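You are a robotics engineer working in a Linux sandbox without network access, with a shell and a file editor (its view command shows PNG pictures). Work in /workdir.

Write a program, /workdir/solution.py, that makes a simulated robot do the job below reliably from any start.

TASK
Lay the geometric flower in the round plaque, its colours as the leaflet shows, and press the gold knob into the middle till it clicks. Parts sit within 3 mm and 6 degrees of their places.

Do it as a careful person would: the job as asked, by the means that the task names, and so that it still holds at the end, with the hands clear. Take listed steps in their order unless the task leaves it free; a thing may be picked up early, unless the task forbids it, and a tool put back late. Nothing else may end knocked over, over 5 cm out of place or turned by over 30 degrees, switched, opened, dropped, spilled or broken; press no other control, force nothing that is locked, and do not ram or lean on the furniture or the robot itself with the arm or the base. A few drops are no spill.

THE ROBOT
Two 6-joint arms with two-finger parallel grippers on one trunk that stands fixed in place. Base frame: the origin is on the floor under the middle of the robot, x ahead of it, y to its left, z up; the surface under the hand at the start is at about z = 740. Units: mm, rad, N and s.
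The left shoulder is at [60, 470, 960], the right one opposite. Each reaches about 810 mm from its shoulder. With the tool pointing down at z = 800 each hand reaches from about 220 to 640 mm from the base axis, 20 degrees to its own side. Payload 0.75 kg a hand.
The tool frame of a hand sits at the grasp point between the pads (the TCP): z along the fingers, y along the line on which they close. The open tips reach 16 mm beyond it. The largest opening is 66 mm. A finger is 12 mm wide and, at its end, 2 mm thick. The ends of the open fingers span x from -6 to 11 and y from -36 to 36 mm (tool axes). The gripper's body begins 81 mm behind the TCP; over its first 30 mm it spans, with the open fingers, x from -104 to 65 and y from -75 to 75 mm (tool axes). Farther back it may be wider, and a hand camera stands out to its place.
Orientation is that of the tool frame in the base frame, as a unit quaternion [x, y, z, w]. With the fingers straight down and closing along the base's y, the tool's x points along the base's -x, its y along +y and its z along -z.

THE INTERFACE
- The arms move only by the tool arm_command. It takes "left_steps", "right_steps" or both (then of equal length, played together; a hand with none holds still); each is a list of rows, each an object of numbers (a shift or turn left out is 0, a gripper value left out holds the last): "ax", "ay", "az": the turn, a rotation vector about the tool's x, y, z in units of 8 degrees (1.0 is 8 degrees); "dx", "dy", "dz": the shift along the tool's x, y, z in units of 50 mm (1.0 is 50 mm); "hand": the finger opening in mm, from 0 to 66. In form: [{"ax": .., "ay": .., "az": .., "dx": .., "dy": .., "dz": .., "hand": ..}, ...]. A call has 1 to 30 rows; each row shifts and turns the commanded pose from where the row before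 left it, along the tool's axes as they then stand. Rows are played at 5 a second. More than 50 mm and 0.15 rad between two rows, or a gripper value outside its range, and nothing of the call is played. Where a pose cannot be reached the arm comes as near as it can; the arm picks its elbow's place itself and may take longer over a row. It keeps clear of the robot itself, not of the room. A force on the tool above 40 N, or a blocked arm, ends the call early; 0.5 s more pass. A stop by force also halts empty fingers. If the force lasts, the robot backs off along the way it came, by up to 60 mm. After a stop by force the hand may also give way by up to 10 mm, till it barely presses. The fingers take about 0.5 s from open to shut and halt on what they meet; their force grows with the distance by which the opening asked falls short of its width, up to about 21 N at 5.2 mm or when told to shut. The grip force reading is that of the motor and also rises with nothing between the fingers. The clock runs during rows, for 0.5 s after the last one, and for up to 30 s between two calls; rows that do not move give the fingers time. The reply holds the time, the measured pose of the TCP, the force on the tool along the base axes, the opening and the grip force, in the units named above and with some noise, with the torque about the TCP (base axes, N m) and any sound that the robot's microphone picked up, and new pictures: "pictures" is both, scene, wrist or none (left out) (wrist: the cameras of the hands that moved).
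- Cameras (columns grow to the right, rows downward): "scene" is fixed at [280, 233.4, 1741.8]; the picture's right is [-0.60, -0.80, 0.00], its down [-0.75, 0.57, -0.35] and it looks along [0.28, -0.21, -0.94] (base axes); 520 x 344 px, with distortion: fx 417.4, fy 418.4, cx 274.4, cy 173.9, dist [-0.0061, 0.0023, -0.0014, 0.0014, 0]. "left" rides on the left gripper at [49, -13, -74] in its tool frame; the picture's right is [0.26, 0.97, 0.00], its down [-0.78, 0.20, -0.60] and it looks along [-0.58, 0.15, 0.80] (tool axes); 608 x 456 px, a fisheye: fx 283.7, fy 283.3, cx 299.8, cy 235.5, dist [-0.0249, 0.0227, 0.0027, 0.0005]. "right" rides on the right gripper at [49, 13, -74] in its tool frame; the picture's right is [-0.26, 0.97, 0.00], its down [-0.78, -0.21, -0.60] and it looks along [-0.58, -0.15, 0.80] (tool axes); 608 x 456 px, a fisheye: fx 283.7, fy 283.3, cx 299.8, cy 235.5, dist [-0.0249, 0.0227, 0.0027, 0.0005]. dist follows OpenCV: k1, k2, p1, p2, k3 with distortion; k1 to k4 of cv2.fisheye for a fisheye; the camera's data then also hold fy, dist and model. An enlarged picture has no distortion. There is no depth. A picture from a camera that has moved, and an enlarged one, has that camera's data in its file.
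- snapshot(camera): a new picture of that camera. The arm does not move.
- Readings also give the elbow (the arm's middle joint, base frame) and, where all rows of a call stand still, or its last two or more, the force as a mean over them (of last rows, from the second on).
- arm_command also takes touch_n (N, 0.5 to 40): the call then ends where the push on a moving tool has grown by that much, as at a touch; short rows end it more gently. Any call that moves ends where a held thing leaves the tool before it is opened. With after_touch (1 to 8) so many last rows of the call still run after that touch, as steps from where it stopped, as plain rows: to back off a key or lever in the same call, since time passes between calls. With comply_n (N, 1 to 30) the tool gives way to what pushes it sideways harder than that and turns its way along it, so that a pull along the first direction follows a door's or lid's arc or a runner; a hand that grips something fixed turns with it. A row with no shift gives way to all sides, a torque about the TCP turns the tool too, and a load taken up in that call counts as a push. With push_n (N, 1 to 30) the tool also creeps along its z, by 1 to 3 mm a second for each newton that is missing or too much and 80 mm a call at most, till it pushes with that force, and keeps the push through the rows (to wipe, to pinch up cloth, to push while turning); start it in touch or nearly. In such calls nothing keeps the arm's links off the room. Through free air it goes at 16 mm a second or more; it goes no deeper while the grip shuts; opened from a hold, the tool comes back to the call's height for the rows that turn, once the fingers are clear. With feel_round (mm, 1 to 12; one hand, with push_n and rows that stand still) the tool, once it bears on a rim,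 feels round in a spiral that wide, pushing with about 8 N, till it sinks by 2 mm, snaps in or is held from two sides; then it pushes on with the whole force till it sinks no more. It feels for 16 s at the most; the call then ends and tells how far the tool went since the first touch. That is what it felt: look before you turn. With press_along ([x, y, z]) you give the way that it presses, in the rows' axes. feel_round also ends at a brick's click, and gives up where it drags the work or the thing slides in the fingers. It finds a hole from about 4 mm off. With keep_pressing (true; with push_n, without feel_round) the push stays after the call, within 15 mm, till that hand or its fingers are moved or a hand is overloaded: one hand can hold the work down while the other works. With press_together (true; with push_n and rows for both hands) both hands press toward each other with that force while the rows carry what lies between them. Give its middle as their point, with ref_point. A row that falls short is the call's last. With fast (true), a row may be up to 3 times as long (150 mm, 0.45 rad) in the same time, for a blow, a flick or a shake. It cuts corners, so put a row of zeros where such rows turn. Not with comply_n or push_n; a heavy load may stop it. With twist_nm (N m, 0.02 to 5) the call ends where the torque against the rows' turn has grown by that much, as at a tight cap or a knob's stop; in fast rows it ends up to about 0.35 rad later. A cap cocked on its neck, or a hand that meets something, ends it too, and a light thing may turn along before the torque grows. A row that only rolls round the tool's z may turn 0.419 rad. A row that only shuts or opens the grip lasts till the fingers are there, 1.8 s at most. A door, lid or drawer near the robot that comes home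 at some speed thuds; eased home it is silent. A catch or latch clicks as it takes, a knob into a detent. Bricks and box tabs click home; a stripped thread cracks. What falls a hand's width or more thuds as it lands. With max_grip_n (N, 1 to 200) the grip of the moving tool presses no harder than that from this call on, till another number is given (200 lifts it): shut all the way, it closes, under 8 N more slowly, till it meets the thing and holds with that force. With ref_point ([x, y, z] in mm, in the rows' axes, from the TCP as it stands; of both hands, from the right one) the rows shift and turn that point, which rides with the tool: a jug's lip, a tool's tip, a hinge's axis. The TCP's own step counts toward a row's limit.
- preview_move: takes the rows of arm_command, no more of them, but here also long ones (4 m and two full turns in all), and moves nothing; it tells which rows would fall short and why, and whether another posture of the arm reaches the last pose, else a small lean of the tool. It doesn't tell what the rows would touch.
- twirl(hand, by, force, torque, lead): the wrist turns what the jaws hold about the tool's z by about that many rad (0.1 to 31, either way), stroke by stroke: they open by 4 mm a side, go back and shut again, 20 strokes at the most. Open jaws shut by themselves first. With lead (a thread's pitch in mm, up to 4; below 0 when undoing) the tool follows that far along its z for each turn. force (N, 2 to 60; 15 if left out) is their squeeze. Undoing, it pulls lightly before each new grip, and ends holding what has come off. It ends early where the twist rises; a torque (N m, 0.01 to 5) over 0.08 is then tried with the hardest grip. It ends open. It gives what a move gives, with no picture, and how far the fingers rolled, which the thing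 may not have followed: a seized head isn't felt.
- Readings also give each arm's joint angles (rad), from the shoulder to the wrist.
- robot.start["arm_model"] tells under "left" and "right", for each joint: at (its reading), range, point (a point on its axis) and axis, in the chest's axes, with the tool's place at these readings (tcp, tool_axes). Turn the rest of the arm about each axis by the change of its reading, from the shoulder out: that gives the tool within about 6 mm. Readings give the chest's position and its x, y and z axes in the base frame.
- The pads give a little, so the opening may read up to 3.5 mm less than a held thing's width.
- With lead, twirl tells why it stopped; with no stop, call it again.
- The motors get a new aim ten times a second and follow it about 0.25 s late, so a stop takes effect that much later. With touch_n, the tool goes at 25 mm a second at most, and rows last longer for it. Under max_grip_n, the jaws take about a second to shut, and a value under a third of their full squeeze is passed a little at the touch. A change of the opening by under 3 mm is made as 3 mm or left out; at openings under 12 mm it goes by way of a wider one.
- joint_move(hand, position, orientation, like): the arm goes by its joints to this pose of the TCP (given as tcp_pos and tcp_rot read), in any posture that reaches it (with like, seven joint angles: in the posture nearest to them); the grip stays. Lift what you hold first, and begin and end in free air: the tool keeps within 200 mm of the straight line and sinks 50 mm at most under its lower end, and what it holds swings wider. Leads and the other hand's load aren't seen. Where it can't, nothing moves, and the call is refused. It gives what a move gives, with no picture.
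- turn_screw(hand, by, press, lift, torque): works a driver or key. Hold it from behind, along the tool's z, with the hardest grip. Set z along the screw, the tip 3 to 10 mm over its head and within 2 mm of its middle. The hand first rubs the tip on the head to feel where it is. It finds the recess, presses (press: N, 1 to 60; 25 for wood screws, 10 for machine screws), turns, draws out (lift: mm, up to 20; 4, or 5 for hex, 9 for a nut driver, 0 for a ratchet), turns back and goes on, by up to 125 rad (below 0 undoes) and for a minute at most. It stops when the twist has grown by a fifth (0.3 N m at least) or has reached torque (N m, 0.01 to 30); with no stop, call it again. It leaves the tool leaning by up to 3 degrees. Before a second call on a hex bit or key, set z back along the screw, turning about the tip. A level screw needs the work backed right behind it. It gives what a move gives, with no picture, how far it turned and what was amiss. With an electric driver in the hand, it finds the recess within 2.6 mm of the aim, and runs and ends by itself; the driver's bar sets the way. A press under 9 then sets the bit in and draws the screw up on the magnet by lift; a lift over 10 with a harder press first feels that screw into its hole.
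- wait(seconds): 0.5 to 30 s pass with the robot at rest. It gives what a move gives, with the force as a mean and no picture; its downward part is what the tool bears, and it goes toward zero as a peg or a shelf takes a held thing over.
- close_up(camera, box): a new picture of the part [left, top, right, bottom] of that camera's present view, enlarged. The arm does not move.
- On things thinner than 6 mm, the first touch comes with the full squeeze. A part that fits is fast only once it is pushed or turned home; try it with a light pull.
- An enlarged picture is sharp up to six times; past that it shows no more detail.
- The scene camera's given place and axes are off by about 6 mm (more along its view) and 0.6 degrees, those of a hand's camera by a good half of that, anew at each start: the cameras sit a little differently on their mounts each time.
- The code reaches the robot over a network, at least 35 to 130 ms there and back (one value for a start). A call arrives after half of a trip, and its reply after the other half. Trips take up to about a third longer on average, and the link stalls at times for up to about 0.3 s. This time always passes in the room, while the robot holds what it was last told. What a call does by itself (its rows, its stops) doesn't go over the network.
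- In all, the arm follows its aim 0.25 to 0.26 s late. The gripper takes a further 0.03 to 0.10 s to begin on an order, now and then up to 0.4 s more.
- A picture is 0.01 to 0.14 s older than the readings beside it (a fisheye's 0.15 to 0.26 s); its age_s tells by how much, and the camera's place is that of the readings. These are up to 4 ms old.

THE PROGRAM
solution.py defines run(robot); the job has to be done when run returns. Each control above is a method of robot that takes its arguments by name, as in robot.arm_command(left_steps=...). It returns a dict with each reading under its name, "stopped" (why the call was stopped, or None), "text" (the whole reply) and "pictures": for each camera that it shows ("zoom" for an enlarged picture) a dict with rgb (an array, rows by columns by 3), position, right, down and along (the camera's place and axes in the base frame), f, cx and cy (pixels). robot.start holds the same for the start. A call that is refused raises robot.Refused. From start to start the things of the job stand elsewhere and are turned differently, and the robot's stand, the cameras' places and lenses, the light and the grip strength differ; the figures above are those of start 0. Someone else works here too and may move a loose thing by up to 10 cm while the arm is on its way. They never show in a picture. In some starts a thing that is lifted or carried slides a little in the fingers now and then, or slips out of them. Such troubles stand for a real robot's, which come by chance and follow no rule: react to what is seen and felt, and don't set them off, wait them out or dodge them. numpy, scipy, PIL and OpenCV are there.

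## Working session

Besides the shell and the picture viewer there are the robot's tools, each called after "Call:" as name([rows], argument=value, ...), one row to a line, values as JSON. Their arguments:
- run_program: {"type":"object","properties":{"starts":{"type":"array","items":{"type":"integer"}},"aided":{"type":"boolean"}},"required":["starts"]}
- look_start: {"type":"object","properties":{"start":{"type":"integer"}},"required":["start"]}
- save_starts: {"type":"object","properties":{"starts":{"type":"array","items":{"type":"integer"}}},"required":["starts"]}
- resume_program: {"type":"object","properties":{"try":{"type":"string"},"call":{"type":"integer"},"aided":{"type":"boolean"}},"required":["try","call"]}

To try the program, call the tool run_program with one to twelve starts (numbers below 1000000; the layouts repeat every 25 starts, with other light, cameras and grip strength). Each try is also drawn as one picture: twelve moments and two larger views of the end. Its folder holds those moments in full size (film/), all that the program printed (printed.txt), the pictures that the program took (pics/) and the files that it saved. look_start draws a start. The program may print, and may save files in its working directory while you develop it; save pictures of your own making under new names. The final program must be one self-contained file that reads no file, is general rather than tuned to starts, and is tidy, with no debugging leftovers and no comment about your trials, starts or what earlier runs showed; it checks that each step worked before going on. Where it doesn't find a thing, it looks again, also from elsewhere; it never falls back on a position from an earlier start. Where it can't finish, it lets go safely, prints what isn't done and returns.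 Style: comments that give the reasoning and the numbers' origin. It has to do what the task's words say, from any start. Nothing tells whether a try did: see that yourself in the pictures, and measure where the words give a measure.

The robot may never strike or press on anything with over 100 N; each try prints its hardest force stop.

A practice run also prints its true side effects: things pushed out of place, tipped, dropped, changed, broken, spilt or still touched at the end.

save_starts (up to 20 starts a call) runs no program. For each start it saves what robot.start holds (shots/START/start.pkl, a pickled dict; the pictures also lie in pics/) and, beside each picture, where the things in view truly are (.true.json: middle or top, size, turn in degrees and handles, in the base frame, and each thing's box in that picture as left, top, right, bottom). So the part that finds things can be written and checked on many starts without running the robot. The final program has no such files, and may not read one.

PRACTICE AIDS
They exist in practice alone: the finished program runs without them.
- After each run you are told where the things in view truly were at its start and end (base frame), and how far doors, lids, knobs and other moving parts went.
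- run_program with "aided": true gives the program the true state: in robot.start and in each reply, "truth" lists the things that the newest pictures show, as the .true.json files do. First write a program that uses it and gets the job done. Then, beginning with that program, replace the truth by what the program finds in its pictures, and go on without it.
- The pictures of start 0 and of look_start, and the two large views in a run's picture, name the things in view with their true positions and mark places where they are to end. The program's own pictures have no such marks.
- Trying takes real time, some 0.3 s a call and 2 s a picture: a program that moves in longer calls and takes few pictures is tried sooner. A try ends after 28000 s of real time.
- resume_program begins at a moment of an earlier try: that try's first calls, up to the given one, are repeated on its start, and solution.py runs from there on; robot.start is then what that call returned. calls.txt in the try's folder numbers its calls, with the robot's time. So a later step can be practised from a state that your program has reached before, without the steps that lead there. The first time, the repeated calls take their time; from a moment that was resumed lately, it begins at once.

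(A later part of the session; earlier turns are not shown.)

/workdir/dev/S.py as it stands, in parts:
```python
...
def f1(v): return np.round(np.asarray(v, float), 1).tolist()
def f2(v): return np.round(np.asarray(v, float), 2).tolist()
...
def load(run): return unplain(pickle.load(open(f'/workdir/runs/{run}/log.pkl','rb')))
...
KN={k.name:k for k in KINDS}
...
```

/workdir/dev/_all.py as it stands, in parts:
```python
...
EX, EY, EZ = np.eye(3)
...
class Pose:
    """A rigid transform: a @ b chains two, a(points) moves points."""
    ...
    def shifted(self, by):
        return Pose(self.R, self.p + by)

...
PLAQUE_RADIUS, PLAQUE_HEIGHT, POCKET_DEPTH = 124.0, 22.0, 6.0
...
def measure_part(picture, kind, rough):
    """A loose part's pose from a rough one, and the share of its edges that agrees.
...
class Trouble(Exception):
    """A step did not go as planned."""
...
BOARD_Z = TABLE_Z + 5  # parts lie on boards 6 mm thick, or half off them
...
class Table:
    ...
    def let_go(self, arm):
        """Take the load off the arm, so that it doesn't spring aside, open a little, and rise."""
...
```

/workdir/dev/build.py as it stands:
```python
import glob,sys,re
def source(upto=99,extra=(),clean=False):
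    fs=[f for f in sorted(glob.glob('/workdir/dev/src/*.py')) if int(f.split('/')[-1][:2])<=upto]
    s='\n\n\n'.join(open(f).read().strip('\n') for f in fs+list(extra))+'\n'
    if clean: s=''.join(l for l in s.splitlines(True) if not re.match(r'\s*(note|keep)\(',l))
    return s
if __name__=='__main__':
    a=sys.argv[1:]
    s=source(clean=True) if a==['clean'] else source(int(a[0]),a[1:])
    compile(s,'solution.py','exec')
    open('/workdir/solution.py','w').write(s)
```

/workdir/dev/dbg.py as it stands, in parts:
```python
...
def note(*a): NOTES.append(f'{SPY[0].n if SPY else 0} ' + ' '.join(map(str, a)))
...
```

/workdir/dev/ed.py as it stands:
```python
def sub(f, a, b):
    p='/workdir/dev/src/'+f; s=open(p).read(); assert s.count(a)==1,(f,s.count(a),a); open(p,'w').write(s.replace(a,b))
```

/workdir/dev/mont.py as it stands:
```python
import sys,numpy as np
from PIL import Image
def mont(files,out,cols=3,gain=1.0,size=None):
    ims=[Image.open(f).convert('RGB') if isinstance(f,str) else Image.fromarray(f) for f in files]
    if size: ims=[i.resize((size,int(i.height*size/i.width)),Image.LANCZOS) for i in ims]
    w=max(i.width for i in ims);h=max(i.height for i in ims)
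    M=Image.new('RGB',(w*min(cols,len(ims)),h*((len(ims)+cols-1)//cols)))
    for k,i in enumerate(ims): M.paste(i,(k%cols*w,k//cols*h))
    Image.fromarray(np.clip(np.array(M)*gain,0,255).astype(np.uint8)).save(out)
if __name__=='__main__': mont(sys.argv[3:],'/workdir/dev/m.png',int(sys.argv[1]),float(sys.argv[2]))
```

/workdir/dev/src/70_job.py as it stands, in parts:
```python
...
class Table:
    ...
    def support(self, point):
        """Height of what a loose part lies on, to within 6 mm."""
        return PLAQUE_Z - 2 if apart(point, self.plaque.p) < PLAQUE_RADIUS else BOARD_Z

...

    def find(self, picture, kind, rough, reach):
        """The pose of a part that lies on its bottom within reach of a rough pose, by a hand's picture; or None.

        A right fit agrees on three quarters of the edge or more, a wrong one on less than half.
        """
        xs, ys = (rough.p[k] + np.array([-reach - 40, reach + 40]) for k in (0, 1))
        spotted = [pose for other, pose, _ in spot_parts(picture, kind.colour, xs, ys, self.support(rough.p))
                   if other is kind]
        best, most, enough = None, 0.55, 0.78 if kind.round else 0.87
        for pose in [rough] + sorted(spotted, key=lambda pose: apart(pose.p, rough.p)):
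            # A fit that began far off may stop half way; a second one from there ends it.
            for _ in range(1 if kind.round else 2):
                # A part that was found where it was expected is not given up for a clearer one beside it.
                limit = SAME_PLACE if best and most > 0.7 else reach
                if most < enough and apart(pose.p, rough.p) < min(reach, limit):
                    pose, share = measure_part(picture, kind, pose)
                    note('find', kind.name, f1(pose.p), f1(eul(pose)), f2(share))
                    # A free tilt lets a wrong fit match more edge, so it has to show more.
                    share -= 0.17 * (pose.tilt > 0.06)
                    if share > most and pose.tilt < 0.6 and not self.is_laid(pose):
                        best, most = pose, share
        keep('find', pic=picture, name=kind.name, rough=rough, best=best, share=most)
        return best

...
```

View /workdir/dev/m.png

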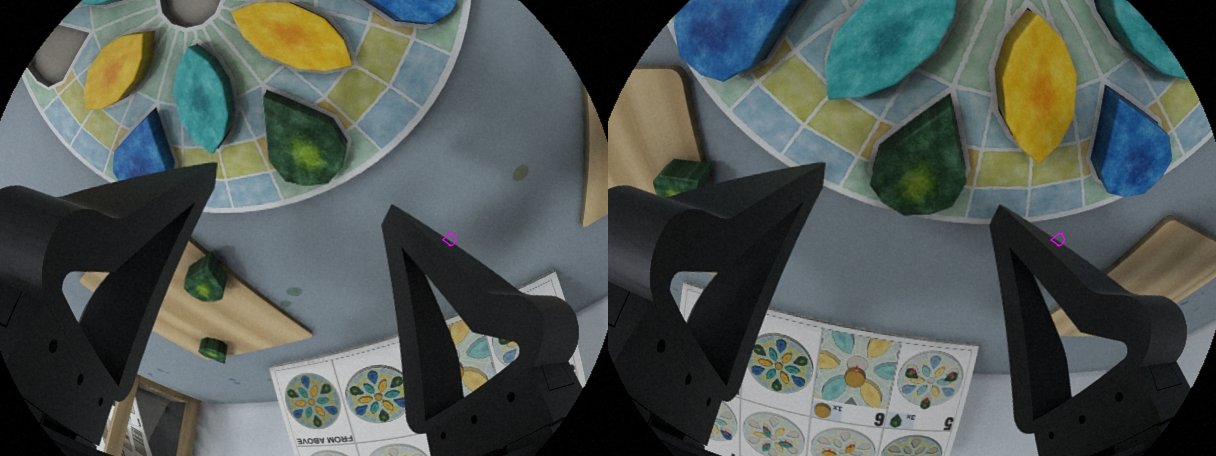

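```bash
cd /workdir/dev; cat > f2.py <<'E'
from S import *
import os
from multiprocessing import Pool
def one(d):
    out=[]
    try: L=load(d)
    except Exception as ex: return out
    for e in L:
        if e['tag']=='find' and e.get('rough') is not None and e['rough'].p[2]>752 and e['name'] in KN:
            k=KN[e['name']]; r=e['rough']
            try:
                a,sa=measure_part(e['pic'],k,r)
                b,sb=measure_part(e['pic'],k.sunk,r.shifted(EZ*POCKET_DEPTH)); b=b@Pose(p=-EZ*POCKET_DEPTH)
            except Exception as ex: continue
            out.append(f"{d} {e['n']} {k.name[:6]} full {f1(a.p)} {f1(math.degrees(a.tilt))} {f2(sa)} sunk {f1(b.p-a.p)} {f1(math.degrees(b.tilt))} {f2(sb)} {'<<<' if sb>sa+.1 else ''}")
    return out
ds=[os.path.basename(os.path.dirname(f)) for f in sorted(glob.glob('/workdir/runs/0[234]*/log.pkl')) if '045_start59' not in f]
with Pool(4) as p:
    for o in p.map(one,ds):
        for l in o: print(l)
E
nproc; timeout 560 python3 f2.py > f2.txt; wc -l f2.txt; head -70 f2.txt
```

```text
2
65 f2.txt
020_start10 479 gold k full [362.4, 20.3, 756.3] 16.3 0.76 sunk [-3.8, 0.2, 4.3] 16.7 0.96 <<<
020_start10 688 gold k full [366.0, -0.4, 766.8] 22.6 0.73 sunk [-0.0, 0.1, 0.0] 22.4 0.92 <<<
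020_start10 707 gold k full [358.7, 16.4, 761.3] 10.8 0.67 sunk [6.3, -0.4, -0.7] 18.4 0.73 
020_start10 757 gold k full [365.8, 16.4, 761.9] 27.4 0.75 sunk [-0.7, -0.4, 0.6] 27.2 0.75 
020_start3 802 yellow full [604.8, 151.7, 757.6] 88.5 0.95 sunk [-1.5, 7.2, 2.0] 72.8 0.74 
020_start4 570 gold k full [359.7, -10.5, 761.0] 21.3 0.88 sunk [0.2, -0.0, 0.0] 20.9 0.92 
024_start11 367 blue p full [404.3, -95.8, 760.0] 13.6 0.76 sunk [-0.3, -0.8, 0.2] 10.6 0.84 
024_start11 370 blue p full [405.0, -97.8, 757.8] 8.4 0.88 sunk [-1.5, 0.9, 2.8] 0.0 0.8 
024_start11 401 blue p full [405.3, -97.4, 755.6] 0.0 0.73 sunk [-1.2, -0.7, 2.4] 0.0 0.81 
024_start11 404 blue p full [405.1, -97.5, 756.9] 11.4 0.98 sunk [-1.2, 1.3, 2.8] 0.0 0.82 
024_start2 394 blue p full [412.8, 116.8, 759.8] 0.0 0.86 sunk [-2.2, -2.3, 2.9] 0.0 0.74 
024_start2 397 blue p full [412.9, 117.2, 760.3] 0.0 0.86 sunk [-3.3, -2.2, 2.0] 3.4 0.78 
026_start18 526 gold k full [359.0, -13.3, 757.7] 2.2 0.76 sunk [0.1, -0.0, -0.1] 2.1 0.94 <<<
026_start18 529 gold k full [358.8, -13.5, 757.2] 1.7 0.7 sunk [0.0, 0.0, 0.0] 1.7 0.88 <<<
029_start10 643 gold k full [364.0, 19.4, 758.5] 25.3 0.82 sunk [3.4, 1.3, 10.4] 20.8 0.73 
029_start10 646 gold k full [364.9, 21.1, 760.0] 24.2 0.84 sunk [2.8, 1.1, -3.9] 26.0 0.85 
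029_start10 824 gold k full [366.0, 15.2, 770.1] 24.8 0.72 sunk [5.0, 6.7, 0.1] 22.7 0.79 
029_start10 827 gold k full [362.5, 16.4, 769.0] 18.7 0.57 sunk [6.0, 0.8, -8.2] 3.4 0.71 <<<
029_start10 845 gold k full [366.4, 16.0, 756.5] 16.1 0.87 sunk [-0.6, 0.2, 1.1] 17.0 0.85 
029_start10 848 gold k full [361.8, 11.3, 756.7] 13.6 0.79 sunk [0.1, 0.1, 0.1] 13.5 1.0 <<<
029_start10 883 gold k full [366.3, 15.0, 757.3] 18.1 0.83 sunk [-0.6, 0.2, 1.1] 19.2 0.79 
029_start10 886 gold k full [362.0, 10.7, 757.5] 14.8 0.79 sunk [-0.0, -0.0, -0.0] 14.8 1.0 <<<
029_start10 939 gold k full [422.7, 54.4, 764.4] 26.1 0.43 sunk [-7.1, -4.0, 2.6] 21.3 0.58 <<<
029_start10 941 gold k full [424.6, 42.2, 757.2] 5.9 0.31 sunk [-1.2, -6.6, 9.6] 31.1 0.48 <<<
029_start10 1019 gold k full [366.6, 17.7, 757.6] 18.9 0.79 sunk [3.3, 4.5, 13.4] 22.7 0.81 
029_start10 1022 gold k full [365.6, 17.6, 758.3] 19.8 0.78 sunk [-0.4, -0.5, 0.3] 19.9 0.77 
029_start10 1082 gold k full [365.8, 15.0, 769.3] 23.8 0.75 sunk [7.9, 6.1, 0.8] 27.6 0.85 <<<
029_start10 1085 gold k full [366.9, 16.1, 767.2] 41.1 0.69 sunk [1.7, -1.9, -6.6] 26.1 0.71 
029_start19 722 gold k full [355.2, -8.8, 766.8] 24.1 0.8 sunk [5.4, -6.6, 1.0] 27.6 0.92 <<<
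029_start19 725 gold k full [355.1, -11.9, 765.3] 31.2 0.71 sunk [-0.3, 0.3, 0.2] 32.1 0.69 
029_start19 744 gold k full [354.2, -8.6, 766.6] 24.0 0.8 sunk [0.0, 0.3, 0.1] 24.9 0.94 <<<
029_start19 747 gold k full [355.0, -13.9, 764.3] 29.5 0.69 sunk [1.4, 5.7, -5.5] 28.0 0.62 
029_start19 823 teal p full [406.8, -39.7, 757.5] 10.8 0.94 sunk [-2.7, -1.0, 7.9] 0.0 0.78 
029_start19 826 teal p full [405.4, -39.9, 758.8] 10.1 0.77 sunk [1.3, -1.9, 3.4] 12.3 0.8 
029_start19 848 gold k full [354.6, -11.3, 756.4] 17.6 0.85 sunk [2.1, 1.4, -4.6] 14.4 0.92 
029_start19 851 gold k full [352.9, -11.0, 760.7] 20.7 0.85 sunk [-1.7, 1.1, -0.5] 25.6 0.77 
029_start19 882 gold k full [353.7, -7.5, 771.3] 31.1 0.7 sunk [6.9, -9.5, -0.5] 30.3 0.75 
029_start19 884 gold k full [361.0, -9.4, 764.4] 22.3 0.73 sunk [-0.9, 1.7, 4.2] 25.5 0.73 
029_start19 887 gold k full [358.7, -12.5, 760.2] 14.0 0.75 sunk [0.7, 4.3, 7.8] 29.5 0.73 
029_start19 940 gold k full [352.7, -11.1, 757.6] 22.6 0.85 sunk [2.7, -4.9, 12.2] 19.1 0.83 
029_start19 943 gold k full [352.1, -11.4, 759.0] 23.5 0.75 sunk [1.3, 2.6, -4.4] 20.2 0.81 
029_start19 978 gold k full [360.5, -16.7, 769.4] 26.4 0.79 sunk [0.2, 0.0, 0.2] 27.1 0.9 <<<
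029_start19 981 gold k full [357.9, -14.5, 758.5] 9.3 0.98 sunk [0.1, 0.2, 0.0] 8.9 1.0 
029_start19 1015 gold k full [358.6, -17.2, 771.1] 27.3 0.69 sunk [-0.1, -0.1, 0.0] 26.9 0.83 <<<
029_start19 1018 gold k full [355.5, -13.0, 757.3] 14.7 0.82 sunk [0.6, 2.3, -3.5] 15.4 0.85 
029_start19 1049 yellow full [308.8, 12.5, 754.1] 0.0 0.68 sunk [-3.0, 0.9, 4.9] 11.3 0.89 <<<
029_start19 1052 yellow full [304.9, 15.3, 757.2] 18.9 0.7 sunk [3.6, -1.5, 1.4] 0.0 0.6 
029_start19 1066 yellow full [309.0, 12.5, 755.7] 6.5 0.73 sunk [-0.9, 1.3, 0.7] 0.0 0.66 
029_start19 1069 yellow full [306.4, 14.8, 757.3] 9.6 0.7 sunk [2.8, -0.4, 2.9] 0.0 0.58 
029_start19 1092 gold k full [354.3, -8.5, 768.1] 27.2 0.81 sunk [6.2, -7.5, 0.1] 27.1 0.96 <<<
029_start19 1095 gold k full [358.8, -12.1, 759.3] 9.6 0.94 sunk [-0.1, -0.2, -0.2] 8.9 0.92 
030_start29 438 green  full [288.2, -63.0, 759.3] 10.9 0.93 sunk [-0.5, -1.3, 1.7] 12.1 0.83 
030_start29 441 green  full [288.8, -63.3, 759.4] 12.0 0.9 sunk [-1.5, -0.8, 1.5] 14.1 0.83 
030_start29 557 gold k full [363.9, -11.8, 757.5] 0.9 0.76 sunk [0.0, 0.0, -0.0] 0.8 0.94 <<<
030_start29 560 gold k full [363.8, -11.6, 757.7] 1.0 0.74 sunk [-0.0, 0.0, 0.0] 0.9 0.92 <<<
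033_start66 129 yellow full [476.7, 306.6, 751.0] 0.0 0.45 sunk [-0.8, -0.1, 1.2] 0.0 0.48 
038_start41 129 yellow full [485.8, 328.7, 742.5] 23.6 0.91 sunk [-5.3, -1.2, 8.7] 22.8 0.8 
041_start107 480 blue p full [419.6, -31.1, 760.7] 0.0 0.0 sunk [0.0, 0.0, 0.0] 0.0 0.0 
041_start107 482 blue p full [419.6, -31.1, 760.7] 0.0 0.0 sunk [0.0, -0.0, 0.0] 0.0 0.0 
041_start107 561 blue p full [419.6, -31.1, 760.7] 0.0 0.0 sunk [0.0, 0.0, 0.0] 0.0 0.0 
041_start107 563 blue p full [419.6, -31.1, 760.7] 0.0 0.0 sunk [-0.0, 0.0, -0.0] 0.0 0.0 
041_start37 368 blue p full [616.3, -212.3, 753.5] 33.3 0.97 sunk [0.2, 0.1, 3.7] 32.1 0.79 
041_start41 128 yellow full [478.5, 310.6, 742.4] 25.2 0.94 sunk [-5.0, -0.9, 8.6] 22.4 0.82 
045_start55 454 gold k full [358.5, -21.9, 762.7] 22.0 0.74 sunk [0.0, 0.0, -0.0] 22.0 0.94 <<<
045_start55 457 gold k full [359.6, -24.0, 757.8] 19.4 0.74 sunk [-0.3, 1.7, 2.0] 21.2 0.81 
```

```bash
cd /workdir/dev; python3 - <<'E'
from ed import sub
sub('70_job.py', """                    pose, share = measure_part(picture, kind, pose)
                    note('find'""", """                    pose, share = self.measure(picture, kind, pose)
                    note('find'""")
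sub('70_job.py', """    def find(self, picture, kind, rough, reach):
""", """    def measure(self, picture, kind, rough):
        \"\"\"A petal on the plaque may have fallen into a pocket; what then shows of it fits clearly better.\"\"\"
        pose, share = measure_part(picture, kind, rough)
        if not kind.round and self.support(rough.p) > BOARD_Z:
            upper, upper_share = measure_part(picture, kind.sunk, rough.shifted(EZ * POCKET_DEPTH))
            if upper_share > share + 0.1:
                return upper @ Pose(p=-EZ * POCKET_DEPTH), upper_share
        return pose, share

    def find(self, picture, kind, rough, reach):
""")
E
python3 build.py 99 dbg.py
```

```text
(no output)
```

Call:
run_program(starts=[59])

```text
start 59: the program ran to its end; ended at 823 s after 522 calls; force stops 0; side effects: none; picture: runs/046_start59/film.png
truly, at the start (base frame, mm): round plaque middle [558.0, 45.0, 751.0], turned -90.0 degrees; yellow petal middle [472.0, 364.0, 754.0], turned 10.0 degrees; teal petal middle [476.0, 300.0, 754.0], turned -2.0 degrees; yellow petal middle [563.0, 247.0, 754.0], turned 121.0 degrees; teal petal middle [479.0, 236.0, 754.0], turned 6.0 degrees; yellow petal middle [634.0, 303.0, 754.0], turned 126.0 degrees; teal petal middle [553.0, 353.0, 754.0], turned 93.0 degrees; blue petal middle [659.0, -330.0, 752.0], turned 105.0 degrees; green petal middle [530.0, -250.0, 754.0], turned -168.0 degrees; blue petal middle [594.0, -175.0, 754.0], turned 134.0 degrees; green petal middle [509.0, -128.0, 754.0], turned -55.0 degrees; blue petal middle [420.0, -315.0, 752.0], turned 4.0 degrees; green petal middle [628.0, -250.0, 754.0], turned 162.0 degrees; gold knob middle [627.0, 416.0, 754.0], turned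 67.0 degrees; wide petal board middle [548.0, -215.0, 743.0], turned -90.0 degrees; slim petal board middle [546.0, 304.0, 743.0], turned -87.0 degrees
truly, at the end (base frame, mm): round plaque middle [542.0, 41.0, 751.0], turned -92.0 degrees; yellow petal middle [540.0, -11.0, 765.0], turned -92.0 degrees; teal petal middle [585.0, 13.0, 765.0], turned -34.0 degrees; yellow petal middle [587.0, 65.0, 765.0], turned 28.0 degrees; teal petal middle [495.0, 17.0, 765.0], turned -151.0 degrees; yellow petal middle [498.0, 68.0, 765.0], turned -32.0 degrees; teal petal middle [544.0, 93.0, 765.0], turned -92.0 degrees; blue petal middle [588.0, 114.0, 765.0], turned 58.0 degrees; green petal middle [629.0, 38.0, 765.0], turned -2.0 degrees; blue petal middle [455.0, 44.0, 765.0], turned 179.0 degrees; green petal middle [501.0, 118.0, 765.0], turned 118.0 degrees; blue petal middle [583.0, -37.0, 765.0], turned -62.0 degrees; green petal middle [495.0, -33.0, 765.0], turned -122.0 degrees; gold knob middle [542.0, 41.0, 767.0], turned 36.0 degrees; slim petal board middle [546.0, 304.0, 743.0], turned -87.0 degrees
The flower is laid and the knob has clicked.
calls 522 t 821.0
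```

```bash
cd /workdir/dev; cat > inj.py <<'E'
_insert = insert; COUNT = [0]
def insert(table, arm, seat):
    ok = _insert(table, arm, seat)
    if ok:
        COUNT[0] += 1
        if COUNT[0] in (2, 4, 9, 11):
            table.let_go(arm)
            if COUNT[0] in (4, 11): table.unsure.clear()
            raise Trouble(f'injected {COUNT[0]}')
    return ok
E
python3 build.py 99 inj.py dbg.py
```

```text
(no output)
```

Call:
run_program(starts=[59])

```text
start 59: the program ran to its end; ended at 1027 s after 667 calls; force stops 0; side effects: none; picture: runs/047_start59/film.png
truly, at the start (base frame, mm): round plaque middle [558.0, 45.0, 751.0], turned -90.0 degrees; yellow petal middle [472.0, 364.0, 754.0], turned 10.0 degrees; teal petal middle [476.0, 300.0, 754.0], turned -2.0 degrees; yellow petal middle [563.0, 247.0, 754.0], turned 121.0 degrees; teal petal middle [479.0, 236.0, 754.0], turned 6.0 degrees; yellow petal middle [634.0, 303.0, 754.0], turned 126.0 degrees; teal petal middle [553.0, 353.0, 754.0], turned 93.0 degrees; blue petal middle [659.0, -330.0, 752.0], turned 105.0 degrees; green petal middle [530.0, -250.0, 754.0], turned -168.0 degrees; blue petal middle [594.0, -175.0, 754.0], turned 134.0 degrees; green petal middle [509.0, -128.0, 754.0], turned -55.0 degrees; blue petal middle [420.0, -315.0, 752.0], turned 4.0 degrees; green petal middle [628.0, -250.0, 754.0], turned 162.0 degrees; gold knob middle [627.0, 416.0, 754.0], turned 67.0 degrees; wide petal board middle [548.0, -215.0, 743.0], turned -90.0 degrees; slim petal board middle [546.0, 304.0, 743.0], turned -87.0 degrees
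truly, at the end (base frame, mm): round plaque middle [529.0, 41.0, 751.0], turned -93.0 degrees; yellow petal middle [526.0, -11.0, 765.0], turned -93.0 degrees; teal petal middle [532.0, 92.0, 765.0], turned -93.0 degrees; yellow petal middle [575.0, 64.0, 765.0], turned 27.0 degrees; teal petal middle [572.0, 12.0, 765.0], turned -35.0 degrees; yellow petal middle [485.0, 69.0, 765.0], turned -34.0 degrees; teal petal middle [482.0, 18.0, 765.0], turned -153.0 degrees; blue petal middle [577.0, 113.0, 765.0], turned 57.0 degrees; green petal middle [616.0, 36.0, 765.0], turned -3.0 degrees; blue petal middle [442.0, 46.0, 765.0], turned 177.0 degrees; green petal middle [489.0, 119.0, 765.0], turned 117.0 degrees; blue petal middle [568.0, -38.0, 765.0], turned -63.0 degrees; green petal middle [481.0, -32.0, 765.0], turned -123.0 degrees; gold knob middle [529.0, 41.0, 767.0], turned 35.0 degrees; slim petal board middle [545.0, 303.0, 743.0], turned -87.0 degrees
Looking again: injected 2
Looking again: injected 4
Looking again: injected 9
Looking again: injected 11
The flower is laid and the knob has clicked.
calls 667 t 1025.9
```

```bash
cd /workdir/dev; grep -E 'TROUBLE|UNSURE|PLAN|ASKEW|PUT DOWN' ../runs/047_start59/notes.txt | cut -c1-110 | head -40; python3 build.py 99 dbg.py
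```

```text
10 UNSURE set()
66 UNSURE set()
98 UNSURE set()
101 PLAN yellow petal pocket 4 direct True lengthwise False [0.0, -0.07] cost 0.0 opening 41.0
125 PLAN yellow petal pocket 0 direct True lengthwise False [0.0, 0.0] cost 0.0 opening 41.0
145 TROUBLE injected 2 
153 UNSURE {0}
160 PLAN yellow petal pocket 2 direct True lengthwise False [0.0, 0.21] cost 0.1 opening 41.0
186 PLAN teal petal pocket 5 direct True lengthwise False [0.0, -0.07] cost 0.0 opening 41.0
207 TROUBLE injected 4 
215 UNSURE set()
218 PLAN teal petal pocket 1 direct True lengthwise False [0.0, -0.21] cost 0.1 opening 41.0
245 PLAN teal petal pocket 5 direct True lengthwise False [0.0, -0.07] cost 0.0 opening 41.0
270 PLAN teal petal pocket 3 direct True lengthwise False [0.0, 0.0] cost 0.0 opening 41.0
298 PLAN blue petal pocket 10 direct True lengthwise False [0.0, 0.0] cost 0.5 opening 51.9
340 PUT DOWN [380.0, -245.0, 740.0] right for right
349 PLAN blue petal pocket 10 direct True lengthwise False [0.0, 0.0] cost 0.5 opening 51.9
373 PLAN blue petal pocket 8 direct True lengthwise False [0.0, 0.07] cost 1.7 opening 51.9
399 TROUBLE injected 9 
407 UNSURE {8}
414 PLAN blue petal pocket 6 direct True lengthwise False [0.0, -0.42] cost 1.7 opening 53.7
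442 PLAN green petal pocket 11 direct True lengthwise False [3.14, -0.35] cost 0.7 opening 51.9
466 TROUBLE injected 11 
474 UNSURE set()
477 PLAN green petal pocket 11 direct True lengthwise False [0.0, -0.28] cost 0.2 opening 51.9
504 PLAN green petal pocket 7 direct True lengthwise False [0.0, -0.35] cost 0.4 opening 51.9
543 PLAN green petal pocket 9 direct True lengthwise False [3.14, 0.21] cost 0.2 opening 51.9
574 UNSURE set()
577 PLAN gold knob pocket 12 direct True lengthwise False [0.0, 0.0] cost 0.0 opening 44.0
616 UNSURE set()
622 UNSURE set()
667 UNSURE set()
```

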